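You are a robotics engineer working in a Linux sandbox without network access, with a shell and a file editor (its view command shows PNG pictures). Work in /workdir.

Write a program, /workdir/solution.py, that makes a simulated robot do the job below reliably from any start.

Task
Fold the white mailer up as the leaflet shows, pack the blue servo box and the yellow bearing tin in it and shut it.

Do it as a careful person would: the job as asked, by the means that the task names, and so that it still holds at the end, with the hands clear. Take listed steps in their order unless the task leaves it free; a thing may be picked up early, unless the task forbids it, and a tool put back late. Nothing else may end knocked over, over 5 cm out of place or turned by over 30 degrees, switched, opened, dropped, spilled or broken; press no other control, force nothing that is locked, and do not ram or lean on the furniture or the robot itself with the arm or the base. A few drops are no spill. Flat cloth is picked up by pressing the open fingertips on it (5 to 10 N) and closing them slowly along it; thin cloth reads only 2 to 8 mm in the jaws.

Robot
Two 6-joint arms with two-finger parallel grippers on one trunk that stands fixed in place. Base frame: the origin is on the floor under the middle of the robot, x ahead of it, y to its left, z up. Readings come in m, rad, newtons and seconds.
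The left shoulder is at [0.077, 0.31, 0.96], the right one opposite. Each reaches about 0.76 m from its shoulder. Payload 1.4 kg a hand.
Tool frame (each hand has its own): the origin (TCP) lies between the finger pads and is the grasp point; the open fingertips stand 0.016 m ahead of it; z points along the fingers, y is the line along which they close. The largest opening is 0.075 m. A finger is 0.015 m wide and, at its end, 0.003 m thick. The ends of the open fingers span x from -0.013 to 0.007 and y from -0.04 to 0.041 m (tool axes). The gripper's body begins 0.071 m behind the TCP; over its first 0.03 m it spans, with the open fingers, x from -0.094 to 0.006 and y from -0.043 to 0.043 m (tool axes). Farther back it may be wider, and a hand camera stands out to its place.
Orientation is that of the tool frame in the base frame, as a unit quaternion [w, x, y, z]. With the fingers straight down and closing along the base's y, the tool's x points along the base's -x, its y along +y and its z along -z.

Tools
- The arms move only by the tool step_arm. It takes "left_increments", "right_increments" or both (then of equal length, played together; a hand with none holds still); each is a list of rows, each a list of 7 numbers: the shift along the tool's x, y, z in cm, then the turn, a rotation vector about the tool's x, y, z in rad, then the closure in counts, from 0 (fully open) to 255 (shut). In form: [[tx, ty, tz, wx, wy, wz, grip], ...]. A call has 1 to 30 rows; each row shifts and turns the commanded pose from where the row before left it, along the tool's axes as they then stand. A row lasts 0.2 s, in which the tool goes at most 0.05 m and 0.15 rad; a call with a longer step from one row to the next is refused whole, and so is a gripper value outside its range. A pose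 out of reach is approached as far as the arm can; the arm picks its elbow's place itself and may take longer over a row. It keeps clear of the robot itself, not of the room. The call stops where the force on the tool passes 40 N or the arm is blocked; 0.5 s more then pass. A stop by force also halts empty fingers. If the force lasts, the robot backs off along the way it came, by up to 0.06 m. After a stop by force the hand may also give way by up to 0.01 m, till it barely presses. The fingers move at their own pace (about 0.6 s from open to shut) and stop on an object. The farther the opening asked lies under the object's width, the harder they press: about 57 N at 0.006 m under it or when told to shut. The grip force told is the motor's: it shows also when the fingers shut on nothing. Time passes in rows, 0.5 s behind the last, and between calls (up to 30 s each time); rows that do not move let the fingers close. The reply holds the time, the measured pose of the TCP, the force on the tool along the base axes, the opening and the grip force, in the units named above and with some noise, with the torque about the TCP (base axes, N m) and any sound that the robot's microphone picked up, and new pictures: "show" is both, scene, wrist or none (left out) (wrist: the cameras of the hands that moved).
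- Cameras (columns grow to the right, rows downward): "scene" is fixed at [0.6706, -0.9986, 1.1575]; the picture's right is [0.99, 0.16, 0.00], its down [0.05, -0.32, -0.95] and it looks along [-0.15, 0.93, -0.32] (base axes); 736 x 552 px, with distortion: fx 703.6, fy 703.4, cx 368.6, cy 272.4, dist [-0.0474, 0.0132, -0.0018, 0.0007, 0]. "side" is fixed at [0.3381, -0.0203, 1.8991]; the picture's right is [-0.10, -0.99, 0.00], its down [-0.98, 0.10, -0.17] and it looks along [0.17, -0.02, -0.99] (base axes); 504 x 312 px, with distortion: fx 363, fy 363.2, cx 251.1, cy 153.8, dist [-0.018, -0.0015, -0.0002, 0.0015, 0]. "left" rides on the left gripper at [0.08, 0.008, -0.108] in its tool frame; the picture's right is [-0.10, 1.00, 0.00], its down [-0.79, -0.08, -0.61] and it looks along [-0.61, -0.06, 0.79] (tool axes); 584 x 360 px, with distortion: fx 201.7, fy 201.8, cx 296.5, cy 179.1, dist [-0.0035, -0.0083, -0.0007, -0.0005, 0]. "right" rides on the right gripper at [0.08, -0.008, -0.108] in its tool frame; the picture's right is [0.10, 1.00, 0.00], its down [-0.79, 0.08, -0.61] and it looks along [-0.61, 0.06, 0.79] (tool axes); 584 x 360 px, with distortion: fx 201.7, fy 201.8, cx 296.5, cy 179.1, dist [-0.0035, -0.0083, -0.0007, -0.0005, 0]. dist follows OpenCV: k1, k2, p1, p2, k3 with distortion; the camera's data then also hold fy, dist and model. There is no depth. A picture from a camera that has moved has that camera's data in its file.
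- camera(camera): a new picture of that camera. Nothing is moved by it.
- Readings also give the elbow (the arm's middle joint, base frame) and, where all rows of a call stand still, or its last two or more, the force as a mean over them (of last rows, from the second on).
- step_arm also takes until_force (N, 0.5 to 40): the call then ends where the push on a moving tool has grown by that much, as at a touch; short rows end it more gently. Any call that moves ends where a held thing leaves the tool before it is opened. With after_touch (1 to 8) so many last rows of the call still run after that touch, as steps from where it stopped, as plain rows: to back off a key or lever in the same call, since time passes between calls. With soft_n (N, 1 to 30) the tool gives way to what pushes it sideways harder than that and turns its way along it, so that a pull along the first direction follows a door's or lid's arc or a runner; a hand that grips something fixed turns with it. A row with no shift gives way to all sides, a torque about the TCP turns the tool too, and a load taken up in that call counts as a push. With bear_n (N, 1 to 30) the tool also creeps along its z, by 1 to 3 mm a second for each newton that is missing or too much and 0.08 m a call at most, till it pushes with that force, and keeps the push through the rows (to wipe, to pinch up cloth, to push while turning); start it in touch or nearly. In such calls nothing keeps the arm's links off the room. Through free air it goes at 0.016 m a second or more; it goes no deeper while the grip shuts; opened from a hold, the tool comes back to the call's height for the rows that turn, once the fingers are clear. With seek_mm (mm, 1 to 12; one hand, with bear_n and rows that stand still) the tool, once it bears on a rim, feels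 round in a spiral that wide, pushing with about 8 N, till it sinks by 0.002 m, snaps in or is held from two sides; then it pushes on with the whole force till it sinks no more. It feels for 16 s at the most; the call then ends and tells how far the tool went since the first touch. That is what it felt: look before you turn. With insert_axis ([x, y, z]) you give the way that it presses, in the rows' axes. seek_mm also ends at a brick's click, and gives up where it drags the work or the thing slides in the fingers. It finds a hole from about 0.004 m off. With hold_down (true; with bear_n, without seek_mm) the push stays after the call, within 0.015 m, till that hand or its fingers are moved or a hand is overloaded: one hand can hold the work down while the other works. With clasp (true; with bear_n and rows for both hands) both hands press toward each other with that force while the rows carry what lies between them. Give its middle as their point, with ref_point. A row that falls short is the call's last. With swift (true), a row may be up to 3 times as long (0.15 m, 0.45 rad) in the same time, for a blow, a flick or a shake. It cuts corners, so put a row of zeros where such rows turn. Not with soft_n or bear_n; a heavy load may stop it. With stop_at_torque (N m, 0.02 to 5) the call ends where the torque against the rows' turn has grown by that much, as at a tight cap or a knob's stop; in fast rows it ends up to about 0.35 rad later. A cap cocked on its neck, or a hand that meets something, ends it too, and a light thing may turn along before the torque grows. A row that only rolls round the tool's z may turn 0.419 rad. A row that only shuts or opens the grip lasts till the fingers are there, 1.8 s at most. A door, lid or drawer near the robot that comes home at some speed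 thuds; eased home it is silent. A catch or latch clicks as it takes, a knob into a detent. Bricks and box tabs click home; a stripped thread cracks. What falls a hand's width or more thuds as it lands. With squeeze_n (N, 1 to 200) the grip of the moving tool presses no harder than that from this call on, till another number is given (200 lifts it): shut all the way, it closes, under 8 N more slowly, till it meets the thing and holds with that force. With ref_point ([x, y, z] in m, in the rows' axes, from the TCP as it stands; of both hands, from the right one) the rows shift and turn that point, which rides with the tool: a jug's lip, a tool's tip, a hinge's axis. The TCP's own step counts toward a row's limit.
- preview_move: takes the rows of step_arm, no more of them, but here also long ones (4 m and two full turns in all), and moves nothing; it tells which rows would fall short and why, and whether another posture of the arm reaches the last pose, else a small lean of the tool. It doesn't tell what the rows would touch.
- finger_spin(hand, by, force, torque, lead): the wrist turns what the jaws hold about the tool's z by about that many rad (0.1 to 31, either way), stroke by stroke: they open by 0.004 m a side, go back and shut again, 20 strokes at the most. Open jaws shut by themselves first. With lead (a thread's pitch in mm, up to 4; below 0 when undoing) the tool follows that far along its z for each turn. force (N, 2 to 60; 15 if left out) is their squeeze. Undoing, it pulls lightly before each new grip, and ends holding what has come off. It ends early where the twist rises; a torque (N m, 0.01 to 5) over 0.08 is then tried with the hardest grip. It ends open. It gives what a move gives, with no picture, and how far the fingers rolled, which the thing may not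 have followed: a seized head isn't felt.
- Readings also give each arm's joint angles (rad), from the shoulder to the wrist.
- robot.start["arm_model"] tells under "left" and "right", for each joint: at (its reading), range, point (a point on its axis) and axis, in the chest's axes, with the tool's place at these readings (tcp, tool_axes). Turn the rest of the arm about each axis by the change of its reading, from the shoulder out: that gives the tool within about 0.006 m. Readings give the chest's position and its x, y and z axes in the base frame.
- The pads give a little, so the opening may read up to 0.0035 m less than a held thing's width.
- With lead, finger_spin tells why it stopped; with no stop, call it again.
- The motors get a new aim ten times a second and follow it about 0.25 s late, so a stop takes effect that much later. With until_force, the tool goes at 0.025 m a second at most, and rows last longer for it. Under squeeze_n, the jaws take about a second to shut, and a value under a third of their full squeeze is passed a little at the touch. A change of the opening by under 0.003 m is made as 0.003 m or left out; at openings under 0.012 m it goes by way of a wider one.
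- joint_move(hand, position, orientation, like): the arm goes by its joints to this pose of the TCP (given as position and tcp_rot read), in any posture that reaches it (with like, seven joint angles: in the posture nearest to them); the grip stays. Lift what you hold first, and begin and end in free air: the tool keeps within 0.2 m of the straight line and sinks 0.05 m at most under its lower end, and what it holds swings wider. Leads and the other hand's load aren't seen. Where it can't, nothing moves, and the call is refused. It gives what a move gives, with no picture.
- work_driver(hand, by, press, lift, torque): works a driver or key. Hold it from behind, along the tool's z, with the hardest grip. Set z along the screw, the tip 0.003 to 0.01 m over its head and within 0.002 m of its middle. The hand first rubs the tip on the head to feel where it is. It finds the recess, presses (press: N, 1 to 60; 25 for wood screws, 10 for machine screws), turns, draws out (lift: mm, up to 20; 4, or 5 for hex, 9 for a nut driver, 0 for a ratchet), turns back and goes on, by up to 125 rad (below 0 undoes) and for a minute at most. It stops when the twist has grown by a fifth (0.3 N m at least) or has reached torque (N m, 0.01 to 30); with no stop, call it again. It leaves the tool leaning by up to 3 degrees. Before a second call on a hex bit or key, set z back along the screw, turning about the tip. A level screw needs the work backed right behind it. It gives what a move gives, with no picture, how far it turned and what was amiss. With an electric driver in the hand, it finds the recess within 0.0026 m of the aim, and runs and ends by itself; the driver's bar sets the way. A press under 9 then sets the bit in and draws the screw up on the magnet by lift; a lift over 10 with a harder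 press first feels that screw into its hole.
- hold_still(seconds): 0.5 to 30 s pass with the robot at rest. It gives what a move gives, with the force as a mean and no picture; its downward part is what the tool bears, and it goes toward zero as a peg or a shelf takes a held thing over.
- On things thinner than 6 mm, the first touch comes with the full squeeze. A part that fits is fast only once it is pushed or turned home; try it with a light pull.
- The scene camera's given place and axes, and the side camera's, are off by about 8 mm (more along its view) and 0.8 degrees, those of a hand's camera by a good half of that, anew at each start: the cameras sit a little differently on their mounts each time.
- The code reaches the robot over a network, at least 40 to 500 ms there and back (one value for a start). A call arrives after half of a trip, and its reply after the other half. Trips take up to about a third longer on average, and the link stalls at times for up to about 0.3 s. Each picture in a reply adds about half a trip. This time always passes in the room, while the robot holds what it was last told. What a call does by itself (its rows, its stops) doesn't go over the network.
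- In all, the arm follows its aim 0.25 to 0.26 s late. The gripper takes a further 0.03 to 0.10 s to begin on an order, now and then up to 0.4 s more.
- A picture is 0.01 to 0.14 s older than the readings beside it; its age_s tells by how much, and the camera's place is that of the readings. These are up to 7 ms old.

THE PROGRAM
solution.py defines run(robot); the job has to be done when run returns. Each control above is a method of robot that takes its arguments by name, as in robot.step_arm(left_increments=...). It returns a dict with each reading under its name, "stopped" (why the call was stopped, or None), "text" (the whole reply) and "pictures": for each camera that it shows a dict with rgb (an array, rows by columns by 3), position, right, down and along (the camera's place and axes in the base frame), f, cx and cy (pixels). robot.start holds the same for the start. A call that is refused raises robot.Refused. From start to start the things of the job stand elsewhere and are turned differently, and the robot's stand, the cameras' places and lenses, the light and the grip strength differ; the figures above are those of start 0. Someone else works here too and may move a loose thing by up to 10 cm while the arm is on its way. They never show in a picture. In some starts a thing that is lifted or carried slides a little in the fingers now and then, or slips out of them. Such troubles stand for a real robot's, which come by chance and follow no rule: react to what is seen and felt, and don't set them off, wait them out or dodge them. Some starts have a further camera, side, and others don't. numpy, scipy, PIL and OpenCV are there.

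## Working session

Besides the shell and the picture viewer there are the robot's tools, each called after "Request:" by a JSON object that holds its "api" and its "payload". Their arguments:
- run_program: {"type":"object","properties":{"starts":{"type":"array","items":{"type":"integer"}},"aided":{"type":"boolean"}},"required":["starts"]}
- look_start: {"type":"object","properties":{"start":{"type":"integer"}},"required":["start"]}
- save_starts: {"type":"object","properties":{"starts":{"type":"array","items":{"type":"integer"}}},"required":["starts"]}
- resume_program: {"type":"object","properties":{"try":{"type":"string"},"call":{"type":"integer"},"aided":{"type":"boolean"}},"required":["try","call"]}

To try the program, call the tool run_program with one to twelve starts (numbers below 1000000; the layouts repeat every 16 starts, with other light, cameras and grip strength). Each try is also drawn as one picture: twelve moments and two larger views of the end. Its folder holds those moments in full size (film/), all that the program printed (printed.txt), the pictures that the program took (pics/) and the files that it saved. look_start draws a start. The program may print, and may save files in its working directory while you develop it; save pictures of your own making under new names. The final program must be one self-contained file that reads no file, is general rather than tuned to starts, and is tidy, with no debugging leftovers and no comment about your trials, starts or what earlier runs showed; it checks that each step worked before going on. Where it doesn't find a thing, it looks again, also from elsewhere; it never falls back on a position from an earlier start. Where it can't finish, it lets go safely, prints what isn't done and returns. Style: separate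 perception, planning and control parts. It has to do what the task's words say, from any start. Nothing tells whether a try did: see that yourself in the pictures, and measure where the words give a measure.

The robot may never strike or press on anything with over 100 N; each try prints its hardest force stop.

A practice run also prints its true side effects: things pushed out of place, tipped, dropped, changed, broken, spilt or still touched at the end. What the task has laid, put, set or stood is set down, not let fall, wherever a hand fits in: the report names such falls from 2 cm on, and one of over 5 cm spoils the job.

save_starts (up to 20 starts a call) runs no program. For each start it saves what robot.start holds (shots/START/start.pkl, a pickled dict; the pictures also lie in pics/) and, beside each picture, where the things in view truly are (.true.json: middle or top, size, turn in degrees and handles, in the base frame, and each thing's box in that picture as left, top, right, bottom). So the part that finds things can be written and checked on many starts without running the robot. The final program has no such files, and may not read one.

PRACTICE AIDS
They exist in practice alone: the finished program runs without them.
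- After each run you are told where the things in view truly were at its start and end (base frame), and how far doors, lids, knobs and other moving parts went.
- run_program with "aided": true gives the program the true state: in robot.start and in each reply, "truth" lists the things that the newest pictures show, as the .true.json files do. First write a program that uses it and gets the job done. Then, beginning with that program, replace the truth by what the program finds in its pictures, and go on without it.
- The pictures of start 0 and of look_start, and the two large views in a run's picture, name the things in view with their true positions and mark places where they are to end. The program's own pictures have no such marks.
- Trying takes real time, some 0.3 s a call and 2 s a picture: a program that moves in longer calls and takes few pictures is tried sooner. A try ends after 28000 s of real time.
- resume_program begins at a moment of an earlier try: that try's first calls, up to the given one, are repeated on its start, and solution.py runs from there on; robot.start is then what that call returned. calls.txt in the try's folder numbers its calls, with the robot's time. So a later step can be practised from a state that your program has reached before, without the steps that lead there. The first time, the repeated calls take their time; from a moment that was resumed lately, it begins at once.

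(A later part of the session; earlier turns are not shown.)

```bash
cd /workdir; cat src/55_folds.py
```

```text
class Layout:
    """A frame on the mailer in which ways are laid out, in mm, degrees and newtons.

    Ways are written for the left hand and the mailer's left side; the right hand takes
    their mirror image.
    """

    def __init__(self, mailer, hand, frame=np.eye(4)):
        self.mailer, self.hand, self.frame = mailer, hand, frame

    def named(self, angles):
        """These angles, with the creases of this hand's side under their full names."""
        return {name if name in self.mailer.angles else f"{self.hand} {name}": angle for name, angle in angles.items()}

    def angle(self, crease):
        return self.mailer.angles[crease if crease in PANELS else f"{self.hand} {crease}"]

    def crease(self, name):
        walls = {wall: self.angle(wall) for wall in ("front wall", "back wall")}
        return crease_frame(name if name in PANELS else f"left {name}", walls)

    def within(self, frame):
        return Layout(self.mailer, self.hand, self.frame @ frame)

    def way(self, tip, R, gap=0, push=(0, 0, 0), step=12, rest=0, twist=(0, 0, 0)):
        flip = -SIDE[self.hand]
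        frame = self.mailer.place @ np.diag([flip, 1, 1, 1]) @ self.frame
        tool = frame @ tip_at(mm(*tip), R) @ np.diag([1, flip, 1, 1])
        return Way(tool, gap / 1000, frame[:3, :3] @ push, step / 1000, rest, twist=flip * frame[:3, :3] @ twist)

    def behind(self, crease, along, radius, angle, off, R, push=0, inward=0, sideways=0, **pace):
        """Shut fingertips behind a flap that stands at an angle, pushing it on round its crease."""
        frame, turn = self.crease(crease), rot_x(rad(angle))
        tip = 1000 * apply(frame, mm(along, 0, 1.5) + turn @ mm(0, radius, -off))
        return self.way(tip, R, 0, frame[:3, :3] @ turn @ [sideways, -inward, push], **pace)


FREE = 1000 * Way.FREE


def seconds(time):
    """The rows that a rest of this length takes."""
    return int(5 * time)


def raised(way, height, **pace):
    return Way(pose(mm(0, 0, height)) @ way.tool, way.opening, **pace)


def withdrawn(way, distance, **pace):
    return Way(way.tool @ pose(mm(0, 0, -distance)), way.opening, **pace)


def ready_way(at, nearer=0):
    """Beside the mailer and above its walls, with the hand's camera on it."""
    return at.way((nearer - 190, -25 - nearer / 4, 140 + nearer / 4), leaning(0, 42 - nearer / 10, -90), step=FREE, rest=2)


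def hold_way(at, x, y, R, force):
    """A shut hand comes down on a flat panel and presses it to the table; and its way off."""
    def tip(height, push=0, x=x, y=y, **pace):
        return at.way((x, y, 3 + height + 1000 * tip_drop(R)), R, push=(0, 0, -push), **pace)

    return ([tip(95, x=min(x, -60), y=-25, step=FREE), tip(25, step=25), tip(0, 1, step=7), tip(0, force, rest=1)],
            [tip(0, 1), tip(12, step=8), tip(95, x=min(x, -75), y=-25, step=25)])


# Each hold's place, attitude and force; the later ones are for a mailer close to the robot.
HOLDS = {"front wall": [(-55, -78, leaning(35, 17, 35), 14), (-55, -78, leaning(15, 14, 15), 14)],
         "back wall": [(-55, 80, leaning(15, 14), 14)],
         "beside the lid's swing": [(-70, -5, leaning(30, 38, 84), 14), (-138, -15, leaning(-10, 15, -165), 15)],
         "on the side flap": [(-145, -20, leaning(8, 33, -90), 15), (-145, -16, leaning(0, 33, -90), 15)],
         "behind the front wall's swing": [(-35, 20, leaning(15, 35, 25), 16)],
         "on the floor": [(-35, 10, leaning(15, 30, 25), 16)]}


def plan_hold(arm, at, kind):
    """The first hold of a kind that keeps well off the robot's trunk, else the freest."""
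    if kind == "on the rim":
        return rim_hold_way(at)
    return max((hold_way(at, *hold) for hold in HOLDS[kind]), key=lambda ways: min(ease(arm, ways[0]), 1.6))


def score_way(at, tilt, flip):
    """One finger is drawn up to an inner wall's edge and takes it up, while the other holds the blank down."""
    at, R = at.within(at.crease("inner wall")), rot_y(rad(tilt)) @ rot_z(np.pi * flip) @ DOWN

    def jaws(turn, gap, push=(0, 0), out=0, z=0, **pace):
        heel, turn = [0, out - 25.5, z + max(3, -1.38 * turn)], rot_x(rad(turn))
        return at.way(heel + turn @ [0, 41.5, 6.3 * abs(R[2, 0])], turn @ R, gap, (0, *push), **pace)

    return [jaws(-8, 75, out=15, z=60, step=FREE), jaws(-8, 75, out=15, z=25, step=25),
            jaws(-8, 75, (0, -1.5), 15, step=8, rest=1), jaws(-8, 75, (-1.2, -1.2), step=4, rest=2),
            jaws(-2.3, 75, (-0.5, -3), step=4), jaws(-1.5, 75, (0, -16), rest=2), jaws(-1.5, 45, (0, -16), rest=5),
            jaws(7, 45, (0, -16), step=6), jaws(48, 45, (0, -16), rest=seconds(3)),
            jaws(48, 75, (0, -3), step=20, rest=2), jaws(48, 75, z=30, step=20), jaws(24, 75, z=70, step=FREE)]


def plan_score(arm, at):
    """The way to bend an inner wall up with the hand as upright as its reach allows."""
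    return first_free(arm, (score_way(at, tilt, flip) for tilt in sorted(range(-35, 36, 5), key=abs) for flip in (0, 1)))[0]


def tipping_way(at, wall, tilt, peak):
    """While a wall is held to the table the blank is tipped up by an inner wall, which bends that wall's crease.

    Returns the way to the grip, the way up and half back, and the way off for when the wall is let go.
    """
    crease = at.crease(wall) @ pose(UP * BOARD / 2)

    def jaws(middle, lean, gap, angle=0, **pace):
        tipped = at.within(crease @ pose(R=rot_x(rad(-angle))) @ inverse(crease))
        return side_jaws(tipped, middle, lean, gap, along=34 if wall == "front wall" else -20, tilt=tilt, **pace)

    def grip(angle, rest=0):
        return jaws((90, 25), 45, 0, angle, step=15, rest=rest)

    return ([jaws((145, 75), 50, 34, step=FREE), jaws((142, 38), 55, 34, step=20), jaws((140, 23), 55, 34, rest=1),
             jaws((98, 22), 55, 34, rest=1), jaws((93, 23), 50, 20), grip(0, 5)],
            [grip(peak / 3), grip(peak / 1.5), grip(peak, seconds(2.5)), grip(0.75 * peak), grip(peak / 2)],
            [grip(peak / 4), grip(0), jaws((93, 24), 50, 34, rest=2), jaws((140, 45), 52, 34, step=15), jaws((150, 85), 50, 34, step=25)])


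def plan_tipping(arm, at, wall):
    """The way to tip the blank farthest that the arm takes freely."""
    peaks, tilts = ((66, 58, 50), range(0, -31, -6)) if wall == "front wall" else ((50,), (20, 15, 25, 10, 30))
    return max((tipping_way(at, wall, tilt, peak) for peak in peaks for tilt in tilts),
               key=lambda ways: min(ease(arm, sum(ways, [])), 1.2))


def behind_lid(at, angle, along=-60, off=8, lean=60, push=1.2, **more):
    R = leaning(10 - 10 * min(angle / 60, 1), lean, -85)
    return at.behind("back wall", along, 124, angle, off, R, push, **more)


def lid_lift_way(at):
    """A finger slips under the raised lid and tips lid and back wall up."""
    start = max(at.angle("back wall") - 16, 7)
    entry = behind_lid(at, start, -165, 0, 55, 0, step=20, rest=1)
    return [raised(entry, 60), entry, behind_lid(at, start, -112, 0, 58, 0), behind_lid(at, start + 10, -90, 2, 64, 0.6),
            behind_lid(at, start + 22, -70, 6, 68), *[behind_lid(at, angle, lean=lean) for angle, lean in ((50, 70), (70, 65))],
            behind_lid(at, 90), behind_lid(at, 108, rest=seconds(2.5)), *lid_leave_way(at, (90, 70, 48))]


def lid_leave_way(at, angles):
    return [*[behind_lid(at, angle, push=0, step=25) for angle in angles],
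            behind_lid(at, angles[-1], -170, push=0, step=25)]


def back_wall_way(at):
    """The back wall is led over by the lid, then pressed well past upright, as it springs back."""
    start = min(at.angle("back wall") - 12, 70)

    def on_wall(angle, radius, push, inward=0, **pace):
        along, *slant = (np.interp(radius, (47, 70, 90, 105), values) for values in
                         ((-30, -40, -50, -55), (-25, -18, -10, -5), (33, 40, 48, 54), (10, -17, -45, -65)))
        return at.behind("back wall", along, radius, angle, 7, leaning(*slant), push, inward, **pace)

    return [behind_lid(at, start, -170, push=0, step=FREE), behind_lid(at, start, push=0, step=25),
            *[behind_lid(at, angle) for angle in (70, 90, 110, 125)], behind_lid(at, 138, rest=2),
            on_wall(138, 105, 1.3, 0.8), on_wall(138, 90, 1.5, 1), on_wall(138, 70, 2, 1.3),
            on_wall(138, 47, 3, 1.8, rest=2), on_wall(146, 47, 8), on_wall(153, 47, 14, rest=seconds(4)),
            on_wall(140, 47, 3), on_wall(135, 70, 1, -0.5), on_wall(132, 105, 0.8, -0.5),
            *lid_leave_way(at, (125, 105, 85, 70))]


def front_wall_way(at, bearing):
    """The front wall is pushed well past upright, as it springs back."""
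    now = at.angle("front wall")

    def on_wall(angle, radius, off, push=0, **pace):
        toward = np.interp(angle, (55, 132), (bearing, 14))
        return at.behind("front wall", 42, radius, angle, off, leaning(toward, 42, toward - 8), push,
                         inward=-0.6 * (0 < push < 3), **pace)

    under = [on_wall(12, 74, 8, step=6, rest=1), on_wall(max(now, 23), 54, 15, 0.7, rest=1)] if now < 45 else [on_wall(now - 22, 54, 12)]
    rise = [on_wall(angle, radius, off, push) for angle, radius, off, push in (
        (38, 52, 13, 1.5), (55, 50, 10, 2), (75, 51, 7, 2.3), (95, 51, 7, 2.4), (115, 51, 7, 2.4),
        (132, 49, 7, 2.4), (146, 47, 7, 8)) if angle > now + 5]
    rise[1].slack = 0.015
    back = [on_wall(angle, 49, 7, step=25) for angle in (110, 80, 66)]
    return [raised(under[0], 85), raised(under[0], 20, step=0.025), *under, *rise,
            on_wall(153, 47, 7, 14, rest=seconds(3.5)), on_wall(138, 48, 7, 2), *back,
            raised(back[-1], 65, step=0.025)]


def plan_front_wall(arm, at):
    """The way with the finger as far under the front wall as the robot's trunk allows."""
    return first_free(arm, (front_wall_way(at, bearing) for bearing in (45, 39, 33, 27)), 0.8)[0]


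def upright_way(at):
    """The front and the back wall, which give a little when their ears are folded, are pushed upright."""
    front = [at.behind("front wall", 55, 50, angle, 7, leaning(15, 40, 7), push, rest=rest)
             for angle, push, rest in ((55, 0, 0), (80, 0.7, 0), (94, 1.2, 3), (62, 0, 0))]
    beside = behind_lid(at, 62, -175, push=0, step=FREE)
    return [raised(front[0], 65), *front, raised(front[-1], 65, step=0.025), ready_way(at), beside,
            behind_lid(at, 62, push=0, step=25), behind_lid(at, 80, push=0.3), behind_lid(at, 93, push=0.6, rest=3),
            *lid_leave_way(at, (68,))]


def ear_way(at, ear, radius):
    """An ear is pushed round toward its wall, as it springs back.

    The finger pushes low down, so that the wall stays up, and rises on the way, so that the ear
    does not scrape over the side flap.
    """
    def on_ear(angle, push=0, **pace):
        along = 72 + np.interp(angle, (0, 30, 60, 100, 147), (0, 6, 8, 6, 0))
        if ear == "front ear":
            return at.behind(ear, -along, radius, angle, 8, leaning(np.interp(angle, (0, 100), (20, -5)), 40), push, **pace)
        R = leaning(np.interp(angle, (0, 60, 90), (-5, 28, 40)), np.interp(angle, (90, 140), (45, 55)), -88)
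        return at.behind(ear, along, radius, angle, 8, R, push, **pace)

    first, last = at.angle(ear) - 26, 147 if ear == "front ear" else 156
    angles = np.linspace(first, last, int((last - first) / 25) + 2)
    sweep = [on_ear(angle, np.interp(angle, (first, first + 20, 120, 143), (0, 30, 34, 55)) / radius) for angle in angles]
    sweep[-1].rest, sweep[np.searchsorted(angles, 50)].slack = seconds(2.5), 0.02
    back = [on_ear(angle, step=25) for angle in (110, 65)]
    if ear == "front ear":
        return [raised(sweep[0], 65), *sweep, *back, raised(back[-1], 75, step=0.025)]
    outward = at.way((-1, 0, 0), DOWN).tool[:3, 3] - at.way((0, 0, 0), DOWN).tool[:3, 3]
    beside = Way(pose(45 * outward) @ sweep[0].tool, 0, step=0.025)
    return [at.way((-170, 0, 95), leaning(0, 45, -60), step=FREE), raised(beside, 30), beside, *sweep, *back,
            at.way((-170, -5, 95), leaning(20, 45, -70), step=25)]


def side_jaws(at, middle, lean, gap, push=(0, 0), along=-19, tilt=24, step=8, **more):
    """Jaws that close across a side wall; places are (outward, upward) from its lowest crease."""
    R = rot_x(rad(-lean)) @ rot_y(rad(-tilt)) @ DOWN
    return at.within(at.crease("outer wall")).way((along, *middle), R, gap, (0, *push), step, **more)


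def upper_finger(at, tip, lean, gap, push=(0, 0), **more):
    return side_jaws(at, tip + polar(gap / 2, -lean), lean, gap, push, **more)


def ridge(outer):
    """The outer wall's upper crease at this angle of the wall."""
    return polar(59, outer) + [0, 1.5]


def side_finger(at, spot, angle=0, push=(0, 0), lean=55, **pace):
    """Shut fingertips at a spot that turns with the outer wall, as their push does."""
    turn = rot_z(rad(angle))[:2, :2]
    return side_jaws(at, turn @ spot + [0, 1.5], lean, 0, turn @ push, tilt=angle / 4, **pace)


def side_lift_way(at):
    """A finger slips under the raised inner wall and bends the outer wall's crease.

    It bears on the inner wall's root, as that crease would give way otherwise.
    """
    return [side_finger(at, (145, 70), lean=50, step=FREE), side_finger(at, (142, 27), lean=50, step=25),
            side_finger(at, (138, 8), lean=50), side_finger(at, (100, 8), 0, (-0.5, 0), lean=50),
            side_finger(at, (72, 8), 0, (-1.5, 0.3), rest=1),
            *[side_finger(at, (72, 7), angle, (-1.2, push), lean=58, rest=rest)
              for angle, push, rest in ((12, 1.8, 1), (30, 1.3, 0), (50, 1.2, 0), (70, 1.2, 5))],
            side_finger(at, (76, 0), 45, step=15), side_finger(at, (80, 0), 28, step=15), side_finger(at, (125, 85), lean=45, step=20)]


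def side_stand_way(at):
    """A finger slips under the outer wall's ridge and pushes the wall upright, from where it springs back half way."""
    return [side_finger(at, (115, 70), step=FREE), side_finger(at, (100, 27), step=25), side_finger(at, (90, 7)),
            side_finger(at, (66, 7), 0, (-0.5, 0)), side_finger(at, (54, 8), 0, (-1.2, 0.3), rest=1),
            *[side_finger(at, (50, -4.5), angle, (0, push), rest=rest) for angle, push, rest in (
                (25, 1.2, 0), (45, 1.2, 0), (68, 1.5, 0), (90, 2.2, seconds(2)), (65, 0, 0), (35, 0, 0))],
            side_finger(at, (105, 70), step=25)]


def ridge_crease_way(at):
    """The jaws take the inner wall at its root and bend the crease above the outer wall.

    Returns the way to the grip, the bending, and the way off.
    """
    def jaws(middle, lean, gap, press=0, **pace):
        return side_jaws(at, middle, lean, gap, (-press / 3, -press), along=-36, tilt=17, **pace)

    def astride(outer, bearing, depth, gap, **pace):
        return jaws(ridge(outer) - polar(depth, bearing), 90 - bearing, gap, **pace)

    outer, bearing = at.angle("outer wall"), min(inner_wall_slope(at), 72)
    depth = min(9, (ridge(outer)[1] - polar(20, bearing)[0] - 9) / np.sin(rad(bearing)))
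    return ([astride(outer, bearing, -78, 40, step=FREE), astride(outer, bearing, depth, 40, step=12, rest=2),
             jaws((55, 20), 25, 30), jaws((57, 12), 16, 23, 1, rest=1), jaws((57, 6), 13, 22, 2, step=4),
             jaws((57, 6), 13, 22, 6, rest=1), jaws((57, 4), 16, 0, 8, rest=6)],
            [jaws((57, 4), 16, 0, 8, rest=2), jaws((57, 4), 2, 0, 6, rest=1), jaws((57, 4), -12, 0, 6, rest=seconds(2))],
            [astride(8, 103, -3, 35, rest=2), side_jaws(at, (66, 100), 5, 35, along=-45, step=20)])


def inner_wall_slope(at):
    return sum(at.angle(crease) for crease in SIDE_CREASES)


def round_side(at, angles, low, high, push=(0, 0), room=(0, 0), **pace):
    """One finger behind the outer wall, low mm up it, and one behind the inner wall, high mm up it."""
    outer, top, inner = np.cumsum(angles)
    below = polar(low, outer) + [0, 1.5] + polar(2 + room[0], outer - 90)
    above = ridge(outer) + polar(6.9, top) + polar(high, inner) + polar(2 + room[1], inner - 90)
    span = below - above
    lean = min(deg(np.arctan2(-span[1], span[0])), 57)
    over_table = (above[1] - 14) / np.sin(rad(lean)) if lean > 45 else np.inf
    return upper_finger(at, above, lean, min(np.hypot(*span), over_table, 72), push, **pace)


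def side_raise_way(at):
    """The outer wall goes up, with the inner wall leaning in from its top."""
    now = np.array([at.angle(crease) for crease in SIDE_CREASES])
    start = round_side(at, now, 50, 42, room=(10, 16), step=15, rest=1)
    way = [withdrawn(start, 55), start]
    for outer in np.arange(80, now[0] + 4, -15)[::-1]:
        bent = np.minimum((outer - now[0]) / 30, 1)
        angles = [outer, *(now[1:] + bent * (np.maximum(now[1:], (58, 12)) - now[1:]))]
        way.append(round_side(at, angles, 43, 43, (-outer / 80, 0), (0, max(outer - 40, 0) / 5)))
    return way + [round_side(at, (90, 60, 12), 42, 45, (-2, 0), (0, 8), rest=2)]


def side_roll_way(at):
    """The inner wall is rolled over the ears and down."""
    return [round_side(at, (90, 75, 22), 42, 45, (-2, -0.5), rest=2), round_side(at, (90, 80, 40), 38, 42, (-2, -1), rest=2),
            round_side(at, (90, 80, 62), 28, 45, (-1, -1), rest=2), round_side(at, (90, 78, 78), 14, 48, (0, -1), rest=2),
            side_jaws(at, (-8, 12), 0, 28, (0, -1), rest=1)]


def side_straddle_way(at):
    """The jaws come down over a side wall that is rolled over already."""
    return [side_jaws(at, (-8, 100), 0, 60, step=FREE), side_jaws(at, (-8, 20), 0, 60, step=12),
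            side_jaws(at, (-8, 14), 0, 28, (0, -1), rest=1)]


def side_lock_way(at):
    """The double wall is squeezed till its tabs stand over their slots; then the jaws tip inward, which draws them down.

    Returns the squeezing and the tipping.
    """
    def jaws(gap, press=0, lean=0, twist=0, **pace):
        return side_jaws(at, (-3.5, 14), lean, gap, (0, -press), twist=(twist, 0, 0), **pace)

    return ([jaws(0, 2, rest=8)],
            [jaws(0, 12, -3, 0.4), jaws(0, 12, -12, 1.5, rest=2), jaws(0, 2, -12, 1.5, rest=1), jaws(20, 1, -8, 0.3, rest=1), jaws(17)])


def side_leave_way(at):
    """The jaws open wide enough for a wall that springs apart, and rise."""
    return [side_jaws(at, (-3.5, 23), 0, 75, rest=3), side_jaws(at, (8, 55), 0, 75, step=15), side_jaws(at, (8, 100), 0, 75, step=20)]


def on_lid(at, angle=0):
    """A frame on the lid's hinge, with z up the lid and y out of its back."""
    return at.within(pose(mm(0, 56.5, 60.5), rot_x(rad(angle))))


def lid_jaws(at, x, y, gap, push=(0, 0, 0), **pace):
    """Jaws that close across the upright lid from its side: the front finger x mm out from the wing's crease."""
    return on_lid(at).way((-87.3 - x, y + gap / 2, 60), leaning(0, 60, 180), gap, push, **pace)


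def lid_hold_way(at, askew=0):
    """A hand grips the raised lid over its wing, which squares the lid to jaws that come askew; and its way off."""
    slant = rad(at.angle("back wall") - 90)
    spot = pose(mm(-87.3, 56.5, 120.5))
    lid = at.within(pose(mm(-87.3, 56.5, 1.5) + rot_x(slant) @ mm(0, 0, 119), rot_z(rad(askew)) @ rot_x(slant / 2)) @ inverse(spot))
    gap = 70 if askew or slant < -0.06 else 44
    return ([lid_jaws(lid, 100, -gap / 2, gap, step=FREE), lid_jaws(lid, 62, -gap / 2, gap, step=FREE),
             lid_jaws(lid, -25, -gap / 2, gap, step=15), lid_jaws(lid, -25, 0, 0, rest=4)],
            [lid_jaws(lid, -25, -8 - gap / 2, gap, rest=2), lid_jaws(lid, 50, -8 - gap / 2, gap, step=20),
             lid_jaws(at, 100, -20, gap, step=FREE)])


def plan_drag(arms, mailer):
    """The hand that grips the lid most freely and squarely, and its ways on and off."""
    choices = [(hand, lid_hold_way(Layout(mailer, hand), askew), askew) for askew in (0, -12, 12, -24, 24, -34, 34)
               for hand in HANDS if mailer.angles[f"{hand} lid wing"] < 45]
    if not choices:
        raise Hindered("the wings are in the way")
    return max(choices, key=lambda choice: min(ease(arms[choice[0]], choice[1][0][1:]), 0.5) - abs(choice[2]) / 30)[:2]


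def tuck_crease_way(at):
    """The jaws take the tuck flap from the side and bend it forward."""
    def jaws(angle, x, gap, radius=14, step=15, rest=0):
        frame = on_lid(at).within(pose(mm(0, 0, 109.8), rot_x(rad(angle))))
        return frame.way((-x, 0, radius), leaning(0, 60, 0), gap, step=step, rest=rest)

    return [jaws(0, 190, 40, 40, FREE), jaws(0, 110, 40, 30, 20), jaws(0, 52, 40), jaws(0, 52, 0, rest=5),
            jaws(25, 52, 0), jaws(50, 52, 0), jaws(75, 52, 0, rest=4), jaws(45, 52, 0), jaws(42, 52, 30, rest=2),
            jaws(42, 120, 30, 40, 20), jaws(30, 180, 30, 40, FREE)]


def wing_way(at):
    """The front finger folds a wing against the lid, where the jaws then hold it.

    Returns the way to the wing, the folding, and the way off. A flat wing takes a hard push before it gives.
    """
    push = 3 * (at.angle("lid wing") < 45)
    fold = [lid_jaws(at, 38, 0, 20, (0, -push / 2, 0)), lid_jaws(at, 35, -9, 26, (0, -push, 0), rest=3),
            lid_jaws(at, 28, -20, 34, (0, -push / 1.5, 0)), lid_jaws(at, 12, -32, 44, (1.5, -1, 0), rest=2),
            lid_jaws(at, -10, -36, 48), lid_jaws(at, -28, -30, 42, rest=2), lid_jaws(at, -42, -20, 30),
            lid_jaws(at, -42, -3, 0, rest=seconds(2))]
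    fold[3].slack = 0.017
    return ([lid_jaws(at, 100, 22, 16, step=FREE), lid_jaws(at, 38, 22, 16, rest=1)], fold,
            [lid_jaws(at, -42, -30, 36), lid_jaws(at, -30, -62, 75, rest=1), lid_jaws(at, 30, -62, 75, step=20),
             lid_jaws(at, 100, -50, 75, step=FREE)])


def bracing(hold, way):
    """The way of a hand that stays in its hold and takes up the pushes along the other hand's way."""
    return [Way(hold.tool, hold.opening, -point.push,
                twist=np.cross(apply(hold.tool, TIP) - apply(point.tool, TIP), point.push)) for point in way]


def over_lid(slant):
    return rot_x(rad(slant)) @ rot_y(rad(-60)) @ DOWN


def wedge(at, lid, tuck, press=0, forward=0, x=46, radius=37, slant=-28, extra=0, **pace):
    """One finger behind the lid and one on the tuck flap, pressed over the crease between them."""
    on_tuck = [0, 109.8] + polar(radius, 90 + tuck) + polar(1.5, tuck)
    across = polar(1, slant)
    gap = max((1.5 - on_tuck[0]) / across[0], 16) + extra
    return on_lid(at, lid).way((-x, *(on_tuck + across * gap / 2)), over_lid(slant), gap, (0, -forward, -press), **pace)


def rim_hold_way(at):
    """A finger lies on a side wall's top and presses the box to the table; and its way off."""
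    def tip(x, z, push=0, **pace):
        return at.way((x, -20, z), leaning(0, 62, -90), push=(push / 10, 0, -push), **pace)

    return ([tip(-140, 105, step=FREE), tip(-92, 78), tip(-92, 66, 1, step=5), tip(-92, 66, 16, rest=1)],
            [tip(-92, 66, 1), tip(-97, 78), tip(-150, 105, step=25)])


def tuck_way(at):
    """The jaws come down over the upright lid's top and fold the tuck flap in between them."""
    return [at.way((-200, 30, 170), leaning(0, 40, -90), step=FREE),
            wedge(at, 0, -5, x=150, slant=-10, extra=8, step=FREE), wedge(at, 0, -5, slant=-10, extra=8, rest=2),
            wedge(at, 0, 45, 1, 1, extra=6, rest=2), wedge(at, 0, 70, 3, 1.5, extra=6, rest=2),
            wedge(at, 0, 90, 4, 1, extra=6, rest=2), wedge(at, 0, 113, 5, rest=2)]


def swing_way(at):
    """The lid swings down with the tuck flap held in, till that is behind the front wall."""
    return [*[wedge(at, lid, 113, 3.5, 0.4, rest=1) for lid in (10, 22, 34, 46, 56, 66)],
            lid_press(at, 69, 20, 48, 1.5, rest=2), lid_press(at, 72, 5, 58, 1.5, rest=2)]


def lid_press(at, lid, slant, gap, press=0, x=46, height=0, **pace):
    """The rear finger on the lid's back, with the other one clear of the front wall."""
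    finger = 1000 * apply(on_lid(at, lid).frame, mm(-x, 4, 78)) + [0, 0, height]
    return at.way(finger - [0, *polar(gap / 2, slant)], over_lid(slant), gap, (0, 0, -press), **pace)


def shut_way(at):
    """The lid is pressed home."""
    return [*[lid_press(at, lid, 3, 58, press, rest=2) for lid, press in ((80, 2), (90, 3), (90, 8))],
            lid_press(at, 90, 3, 58, height=20), lid_press(at, 90, 3, 58, x=100, height=70, step=FREE)]


def grasp_for(thing, lean):
    """The tool's pose in a thing's frame when it holds the thing across its width."""
    R = leaning(0, lean)
    return tip_at(mm(thing.grip + 11 * R[0, 2], 0, 4 + 6 * R[0, 2]), R)


def pick_way(grip):
    """Down to a thing with open jaws, and the grip."""
    low = Way(grip, OPENING, step=0.01, rest=1)
    return [raised(low, 85, rest=2), raised(low, 38, step=0.025), low, Way(grip, 0, rest=7)]


def plan_pick(arm, thing, place, leans, near=None):
    """The grasp that the arm takes most freely, turned much like the pose near: the tool's pose and its lean."""
    for lean in leans:
        grips = [place @ pose(R=rot_z(rad(turn))) @ grasp_for(thing, lean) for turn in thing.turns]
        scores = np.array([ease(arm, pick_way(grip)) for grip in grips])
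        if scores.max() >= 0.6:
            turns = [0 if near is None else gap(grip, near)[1] for grip in grips]
            return grips[np.argmax(np.where(scores >= 0.6, np.minimum(scores, 4) - 10 * np.array(turns), -np.inf))], lean
    raise Hindered(f"the {thing.name} is out of reach")


def parking(arm, thing, place, mailer, table):
    """Where a thing should lie while the mailer is folded."""
    side = -SIDE[arm.hand]
    with suppress(Hindered):
        if side * place[1, 3] > 0.395 and plan_pick(arm, thing, place, [PACKING_LEAN]):
            return place
    x, y = (v.ravel() for v in np.meshgrid(np.arange(0.39, 0.52, 0.01), side * np.arange(0.36, 0.49, 0.01)))
    spots = np.column_stack([x, y, np.full(len(x), TABLE_Z)])
    to_blank = np.linalg.norm(spots[:, None] - apply(mailer.place, RIM), axis=2).min(1)
    crowded = np.maximum(0.06 - table.room(spots), 0) + np.maximum(0.07 - to_blank, 0)
    cost = 20 * crowded + 5 * np.maximum(0.42 - abs(y), 0) + np.linalg.norm(spots - place[:3, 3], axis=1)
    spot = spots[cost.argmin()]
    return on_table(*spot[:2], np.arctan2(*(spot - arm_root(arm.hand))[1::-1]))


def put_way(thing, grip, height):
    """Down from a height till the thing stands; and the way off with the jaws loosened."""
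    low, loose = Way(grip, 0, -2 * UP, step=0.006, rest=1), Way(grip, thing.size[1] + 0.009, rest=3)
    down = [raised(low, height, step=0.02), *([raised(low, 18, step=0.015)] if height > 30 else []), low]
    return down, [loose, withdrawn(raised(loose, 3), 75, step=0.015)]


def shift_ways(thing, grip, goal):
    """A held thing is carried just over the table to another place; and the way off."""
    down, off = put_way(thing, goal, 15)
    return [raised(Way(grip, 0), 15, step=0.01), *down], off


def footprint(thing, place, mailer):
    """Points all over a thing's under side, in mm in the mailer."""
    x, y = (v.ravel() for v in np.meshgrid(*[np.linspace(-0.5, 0.5, 9)] * 2))
    points = np.column_stack([x, y, 0 * x])[(np.hypot(x, y) <= 0.5) | (not thing.round)] * thing.size
    return 1000 * apply(inverse(mailer.place) @ place, points)


def lies_inside(thing, place, mailer):
    return (abs(footprint(thing, place, mailer)[:, :2]) < (98, 63)).all()


def free_slot(thing, taken):
    """The thing's own place in the mailer, or the nearest one where it and the jaws keep off these points."""
    slots = np.array([(x, y) for x in range(-44, 45, 4) for y in range(-14, 15, 4)] + [thing.slot])
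    apart = abs(slots[:, None] - np.reshape(taken, (-1, 3))[:, :2])
    clashes = (apart < 500 * thing.size[[1, 0]] + (12, 3)).all(2).sum(1)
    return slots[np.argmin(100 * clashes + np.linalg.norm(slots - thing.slot, axis=1))]


def pack_ways(mailer, hand, thing, grip, slot):
    """A held thing is carried low up to the mailer, over its front corner and in; and the way off."""
    def over(x, y, height=0, opening=0, **pace):
        place = mailer.place @ pose(mm(x, y, 3 + height), rot_z(np.pi / 2))
        return Way(place @ grasp_for(thing, PACKING_LEAN), opening, **pace)

    (x, y), beside = slot, 190 * SIDE[hand]
    down, off = put_way(thing, over(x, y).tool, 76)
    return ([raised(Way(grip, 0), 22, step=0.012), over(beside, y - 35, 20), over(beside, y - 35, 82, step=0.025),
             over(x, y - 35, 80, step=0.025), *down],
            [*off, over(x, y - 50, 92, off[0].opening)])


PACKING_LEAN = 32
```

```bash
cd /workdir; cat src/60_control.py src/50_planning.py
```

```text
# ======================================================================================
# Control
# ======================================================================================

SLIPPED = r"row (\d+).*left the tool"
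BARELY_SHORT = r"out of reach.*?row (\d+).*short by 0\.0(0\d*)? m and 0\.0"


def read_pose(reply, hand):
    w, x, y, z = reply[f"{hand}_tcp_rot"]
    return pose(reply[f"{hand}_position"], Rotation.from_quat([x, y, z, w]).as_matrix())


class Hands:
    """Moves both hands in true poses, making up for the joints' errors and friction."""

    ROWS_PER_CALL = 30

    def __init__(self, robot):
        self.robot, self.reply = robot, robot.start
        self.cameras = list(robot.start["pictures"])
        self.arms, self.command, self.goal, self.aim, self.heading = {}, {}, {}, {}, {}
        for hand in HANDS:
            tool = read_pose(self.reply, hand)
            seat = inverse(tool) @ View(robot.start["pictures"][hand]).pose
            self.arms[hand] = ArmModel(hand, seat)
            self.command[hand] = tool
            self.goal[hand] = Way(tool, self.reply[f"{hand}_gripper_width"])
            self.aim[hand], self.heading[hand] = self.joints(hand), np.zeros(6)
        self.friction = {hand: JOINT_FRICTION.copy() for hand in HANDS}
        self.fixed, self.clicks = {}, 0

    def joints(self, hand):
        return backward(hand, read_pose(self.reply, hand))

    def tool(self, hand):
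        """Where the hand truly is."""
        q = self.joints(hand)
        flex = JOINT_FLEX * joint_load(hand, q, self.goal[hand].push, self.goal[hand].twist)
        return self.arms[hand].tool(q - flex, self.heading[hand])

    def lack(self, hand):
        """The way from the fingertips to their goal."""
        return apply(self.goal[hand].tool, TIP) - apply(self.tool(hand), TIP)

    def width(self, hand):
        return self.reply[f"{hand}_gripper_width"]

    def _take(self, reply):
        self.reply = reply
        self.clicks += sum(heard.count("click") for heard in re.findall(r"heard:.*", reply["text"]))

    def pause(self, seconds=0.5):
        self._take(self.robot.hold_still(seconds=seconds))

    def grips(self, hand, width, slack):
        """Whether the jaws, given time to shut, press on something about this wide."""
        if self.reply[f"{hand}_gripper_force"] < 8 or self.width(hand) > width + slack:
            self.pause(1.0)
        return abs(self.width(hand) - width) < slack and self.reply[f"{hand}_gripper_force"] > 3

    def recalibrated(self):
        """Restate the hands' goals after their models have changed."""
        for hand in HANDS:
            self.goal[hand].tool = self.arms[hand].tool(self.aim[hand], self.heading[hand])

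    def look(self, camera):
        view = View(self.robot.camera(camera=camera)["pictures"][camera])
        if camera in HANDS:
            view.pose = self.tool(camera) @ self.arms[camera].camera_in_tool()
        elif camera in self.fixed:
            view.pose = self.fixed[camera]
        view.shown = clear_of(view, [arm_parts(hand, self.tool(hand), self.width(hand)) for hand in HANDS])
        return view

    def _rows(self, hand, way):
        """The increments that take the command to one point of a way."""
        arm = self.arms[hand]
        q = arm.joints(way.tool, self.heading[hand])
        self.heading[hand] = np.clip(self.heading[hand] + (q - self.aim[hand]) / 0.002, -1, 1)
        self.aim[hand], self.goal[hand] = q, way
        lead = self.friction[hand] * self.heading[hand]
        lead += joint_load(hand, q, way.push, way.twist) * (1 / JOINT_STIFFNESS + JOINT_FLEX)
        return self._row_to(hand, q + lead)

    def _row_to(self, hand, q):
        target = forward(hand, np.clip(q, JOINT_LOW + 0.003, JOINT_HIGH - 0.003))
        step = inverse(self.command[hand]) @ target
        shift, turn = step[:3, 3], rot_log(step[:3, :3])
        part = min(1, 0.048 / (np.linalg.norm(shift) + 1e-9), 0.145 / (np.linalg.norm(turn) + 1e-9))
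        self.command[hand] = self.command[hand] @ nudge(part * np.concatenate([shift, turn]))
        closure = int(round(255 * np.clip(1 - self.goal[hand].opening / OPENING, 0, 1)))
        return [*map(float, 100 * part * shift), *map(float, part * turn), closure]

    def _send(self, rows, **options):
        self._take(self.robot.step_arm(**{f"{h}_increments": r for h, r in rows.items()}, **options))
        if self.reply["stopped"] or "out of reach" in self.reply["text"]:
            for hand in HANDS if self.reply["stopped"] else rows:
                self.command[hand] = read_pose(self.reply, hand)
                self._yield(hand)
            return False
        return True

    def _yield(self, hand):
        """Let the hand's next way begin where it is."""
        self.aim[hand], self.heading[hand] = self.joints(hand), np.zeros(6)
        self.goal[hand] = Way(self.tool(hand), self.goal[hand].opening)

    def move(self, ways, squeeze=None, carrying=False):
        """Take the hands along their ways together: {hand: a pose, a Way or a list of them}.

        They go on after a pose that was all but reached and, unless they are carrying something,
        when card slips from between the fingers.
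        """
        ways = {h: [w if isinstance(w, Way) else Way(w) for w in (v if isinstance(v, list) else [v])]
                for h, v in ways.items()}
        dense = self._fill_in(ways) if ways else {}
        for hand, way in dense.items():
            for point in way:
                wanted, point.tool = point.tool, self.arms[hand].within_reach(point.tool)
                if gap(wanted, point.tool)[1] > rad(14):
                    raise Hindered(f"the {hand} hand cannot reach its way")
        options = {"squeeze_n": squeeze} if squeeze else {}
        while left := len(next(iter(dense.values()), ())):
            checks = [k + 1 for way in dense.values() for k, point in enumerate(way) if point.slack]
            done, resting = min(left, self.ROWS_PER_CALL, *checks), dict(self.goal)
            rows = {hand: [self._rows(hand, point) for point in way[:done]] for hand, way in dense.items()}
            if not self._send(rows, **options):
                harmless = re.search(BARELY_SHORT, self.reply["text"]) or not carrying and re.search(SLIPPED, self.reply["text"])
                if not harmless:
                    raise Hindered((self.reply["stopped"] or "a pose was out of reach").split(" (the readings")[0])
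                done = int(harmless[1])
                dense = {hand: dense[hand] + dense[hand][-1:] if hand in dense else [resting[hand]] * (left + 1)
                         for hand in HANDS}
            for hand in rows:
                if np.linalg.norm(self.lack(hand)) > (self.goal[hand].slack or 0.035):
                    self._yield(hand)
                    raise Hindered(f"the {hand} hand was held back")
            dense, options = {hand: way[done:] for hand, way in dense.items()}, {}

    def settle(self, *hands):
        """Make up for what the fingertips still lack of their goals along the table."""
        self.move({hand: Way(pose(self.lack(hand) * [1, 1, 0]) @ self.goal[hand].tool, push=self.goal[hand].push, step=0.006, rest=1)
                   for hand in hands})

    def _fill_in(self, ways):
        """The ways with one point for each row."""
        dense = {hand: [self.goal[hand]] for hand in ways}
        for k in range(max(map(len, ways.values()))):
            legs = {h: (dense[h][-1], v[k] if k < len(v) else dense[h][-1]) for h, v in ways.items()}
            paths = {hand: self._path(hand, *leg) for hand, leg in legs.items()}
            count = max(self._row_count(hand, paths[hand], *leg) for hand, leg in legs.items())
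            rest = max(v[k].rest for v in ways.values() if k < len(v))
            for hand, (a, b) in legs.items():
                opening = a.opening if b.opening is None else b.opening
                dense[hand] += [Way(paths[hand](t), opening, a.push + t * (b.push - a.push),
                                    twist=a.twist + t * (b.twist - a.twist))
                                for t in [*(np.arange(1, count + 1) / count)] + [1] * rest]
                dense[hand][-1].slack = b.slack if b is not a else None
        return {hand: way[1:] for hand, way in dense.items()}

    def _path(self, hand, a, b):
        """The poses along a leg: straight where it is slow, else evenly by the joints but no lower."""
        if b.step < Way.FREE:
            return lambda t: blend(a.tool, b.tool, t)
        first, last = backward(hand, a.tool), backward(hand, b.tool)

        def between(t):
            tool, straight = forward(hand, first + t * (last - first)), blend(a.tool, b.tool, t)
            return pose(UP * max(straight[2, 3] - tool[2, 3], 0)) @ tool

        return lambda t: b.tool if t == 1 else between(t)

    @staticmethod
    def _row_count(hand, path, a, b):
        tools = [path(t) for t in np.linspace(0, 1, 5)]
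        shift, turn = 4 * np.max([gap(*pair) for pair in zip(tools, tools[1:])], 0)
        swing = np.abs(backward(hand, b.tool) - backward(hand, a.tool)).max()
        rows = max(shift / b.step, turn / min(0.125, 6 * b.step), swing / 0.125,
                   np.linalg.norm(b.push - a.push) / 6, np.linalg.norm(b.twist - a.twist) / 0.2)
        return max(1, int(np.ceil(rows - 1e-3)))


# ======================================================================================
# Planning
# ======================================================================================

class Way:
    """A point on a hand's way: its true pose, opening (m), and the push (N) and twist (N m) it is to give.

    The step is the longest row (m) on the leg that leads there and rest is rows spent there.
    With a slack (m), the hand goes on only if it has come that near.
    """

    FREE = 0.03

    def __init__(self, tool, opening=None, push=(0, 0, 0), step=FREE, rest=0, slack=None, twist=(0, 0, 0)):
        self.tool, self.opening = tool, opening
        self.push, self.twist = np.asarray(push, float), np.asarray(twist, float)
        self.step, self.rest, self.slack = step, rest, slack


HAND_CORNERS = np.array([mm(x, y, z) for xs, ys, zs in (((105,), (-20, 20), (-96, -129)),
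                                                        ((-94, 8), (-48, 48), (-54, -84)),
                                                        ((-74, -14), (-28, 28), (-120, -160, -200)))
                         for x in xs for y in ys for z in zs])
SHELF_X, SHELF_Z = 0.16, 0.905


def leaning(bearing, lean, roll=0):
    """Tool axes with the fingers leaning toward a bearing; unrolled, the camera trails (degrees)."""
    return rot_z(rad(bearing)) @ rot_y(-rad(lean)) @ DOWN @ rot_z(rad(roll))


def tip_at(point, R):
    """The tool's pose with the middle of the fingertips at a point."""
    return pose(point - R @ TIP, R)


def tip_drop(R, opening=0.0):
    """How far the fingertips' lowest corner lies under their middle."""
    return 0.0063 * abs(R[2, 0]) + (0.004 + opening / 2) * abs(R[2, 1])


def ease(arm, tools):
    """How freely an arm takes these poses: from 1 on, clear of its joints' ends and the trunk."""
    worst = np.inf
    for tool in tools:
        tool = getattr(tool, "tool", tool)
        corners = apply(tool, HAND_CORNERS)
        body = np.maximum(corners[:, 0] - SHELF_X, corners[:, 2] - SHELF_Z).min()
        worst = min(worst, joint_room(arm.joints(tool)) / 0.08, body / 0.025)
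        if worst < 0:
            break
    return worst


def first_free(arm, plans, enough=1.0):
    """The first of these ways that the arm takes freely, else the freest; and its ease."""
    best = (None, -np.inf)
    for plan in plans:
        score = ease(arm, plan)
        if score > best[1]:
            best = (plan, score)
        if score >= enough:
            break
    return best


# Nooks in the flat blank's rim: a fingertip's place in them, the way out, and the bearings in
# which it can push on the two edges.
NOOKS = [(mm(side * x, y, 0), unit([side * out_x, out_y, 0]), [90 + side * (bearing - 90) for bearing in pushes])
         for side in (1, -1)
         for x, y, out_x, out_y, pushes in ((154, 63, 1, 1, (180, 270)), (154, -63, 1, -1, (180, 90)),
                                            (110, 121, 1, 0.3, (127, 265)), (90, 227, 1, 0.8, (180, 251)))]
NOOKS.append((mm(0, -116, 0), unit([0, -1, 0]), (45, 135)))
CAGES = [(a, b) for a in NOOKS for b in NOOKS
         if a is not b and min(unit(a[0] - b[0]) @ a[1], unit(b[0] - a[0]) @ b[1]) > 0.45]
BLANK_MIDDLE, BLANK_RADIUS = mm(0, 56, 0), 0.13


def cage_effort(cage, start, end):
    """How hard two fingertips in these nooks must push to slide the blank, as a multiple of its friction."""
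    pushes = []
    for spot, _, bearings in cage:
        for bearing in rad(np.add.outer(bearings, (-10, 10)).ravel()):
            push = np.array([np.cos(bearing), np.sin(bearing), 0])
            pushes.append([*push[:2], np.cross(spot - BLANK_MIDDLE, push)[2] / BLANK_RADIUS])
    efforts = []
    for t in (0, 0.45, 0.9):
        step = inverse(blend(start, end, t)) @ blend(start, end, t + 0.1)
        drag = unit([*(apply(step, BLANK_MIDDLE) - BLANK_MIDDLE)[:2], BLANK_RADIUS * yaw_of(step)])
        best = linprog(np.ones(len(pushes)), A_eq=np.transpose(pushes), b_eq=drag)
        efforts.append(best.fun if best.success else np.inf)
    return max(efforts)


def cage_way(start, end, nook, opposite, R):
    """A fingertip goes down into a nook of the blank, takes it along and leaves it."""
    blanks = [blend(start, end, t) for t in np.linspace(0, 1, 7)]
    spots = np.array([apply(T, nook[0]) for T in blanks]) + UP * tip_drop(R)
    inward = np.array([T[:3, :3] @ unit(opposite[0] - nook[0]) for T in blanks])
    onward = np.gradient(spots, axis=0)
    onward /= np.linalg.norm(onward, axis=1)[:, None] + 0.002
    beside = spots[0] + 0.015 * start[:3, :3] @ nook[1]
    leave = 0.007 * end[:3, :3] @ nook[1]

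    def at(spot, push=(0, 0, 0), **pace):
        return Way(tip_at(spot, R), 0, push, **pace)

    return [at(beside + 0.06 * UP), at(beside + 0.025 * UP), at(beside, -2 * UP, step=0.008, rest=1),
            at(spots[0], 2.6 * inward[0] - 2 * UP, step=0.006, rest=1),
            *[at(spots[k], inward[k] + 1.6 * onward[k] - 2 * UP, step=0.012) for k in range(7)],
            at(spots[-1], inward[-1] + 1.6 * onward[-1] - 2 * UP, rest=1),
            at(spots[-1], inward[-1] - 2 * UP), at(spots[-1] + leave + 0.002 * UP, step=0.004),
            at(spots[-1] + 2 * leave + 0.06 * UP, step=0.02)]


def work_place(table, x, before=0.045, behind=0.06):
    """The mailer square before the robot, about x ahead, with so much free table before and behind its middle."""
    xs = np.arange(0.31, 0.47, 0.005)
    needs = [(dx, y) for dx in (-before, behind) for y in (-0.07, 0, 0.07)]
    crowded = sum(np.maximum(0.012 - table.room(np.column_stack([xs + dx, 0 * xs + y])), 0) for dx, y in needs)
    return on_table(xs[np.argmin(10 * crowded + abs(xs - x))], 0, rad(-90))


def sweeps_clear(table, start, end):
    """Whether the blank's far rim meets nothing on its way."""
    rims = np.array([apply(blend(start, end, t), RIM) for t in np.linspace(0, 1, 6)])
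    rooms = np.where(rims[..., 0] > 0.5, table.room(rims), 1).min(1)
    return rooms[1:].min() >= min(rooms[0], 0.004) - 0.004


def plan_stroke(arms, blank, end, table, cages):
    """Ways for both hands that slide the blank to a place in one stroke, or None."""
    choices = []
    for cage in cages:
        spots = np.array([apply(blend(blank, end, t), [nook[0] for nook in cage]) for t in (0, 0.5, 1)])
        across = spots[:, 0] - spots[:, 1]
        reach = max(np.linalg.norm(spots[:, k] - arm_root(hand), axis=1).max() for k, hand in enumerate(HANDS))
        if table.room(spots).min() < 0.02 or (across[:, 1] + 0.25 * abs(across[:, 0])).min() < 0.16 or reach > 0.64:
            continue
        ways, cost = {}, cage_effort(cage, blank, end)
        for hand, nook, opposite, spot in zip(HANDS, cage, cage[::-1], spots[1]):
            if cost < 3.5:
                bearing = deg(np.arctan2(*(spot - arm_root(hand))[1::-1]))
                ways[hand], score = first_free(arms[hand], (
                    cage_way(blank, end, nook, opposite, leaning(bearing, lean, roll * SIDE[hand]))
                    for lean in (0, 7, 14, 20) for roll in (0, 45, -45, 80, -80)), 1.5)
                cost += 10 * (1 + ways[hand][0].tool[2, 2]) if score >= 1 else np.inf
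        if cost < 3.5:
            choices.append((cost, ways))
    return min(choices, key=lambda choice: choice[0])[1] if choices else None


def plan_slide(arms, mailer, goal, table):
    """Ways for both hands that slide the blank as far toward a goal as one stroke can; and where it ends."""
    def remoteness(place):
        distance, turn = gap(place, goal)
        return distance + 0.3 * turn

    blank = mailer.place
    cages = [cage for cage in CAGES if mailer.angles["front wall"] < 8 or min(nook[0][1] for nook in cage) > 0]
    turn = np.clip(wrap(yaw_of(goal) - yaw_of(blank)), -rad(65), rad(65))
    ends = [on_table(*(blank[:2, 3] + shift * (goal[:2, 3] - blank[:2, 3]) + mm(ahead, 0)), yaw_of(blank) + part * turn)
            for part in (1, 0.7, 0.45, 0.25, 0) for shift in (1, 0.5, 0) for ahead in (0, -20, -45, 30)]
    ends = [end for end in ends if remoteness(end) < 0.85 * remoteness(blank) and table.room(apply(end, BLANK_MIDDLE)) > 0.06]
    for end in sorted(ends, key=lambda end: remoteness(end) + (not sweeps_clear(table, blank, end))):
        if ways := plan_stroke(arms, blank, end, table, cages):
            return ways, end
    raise Unfinished("sliding the blank into reach")
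```

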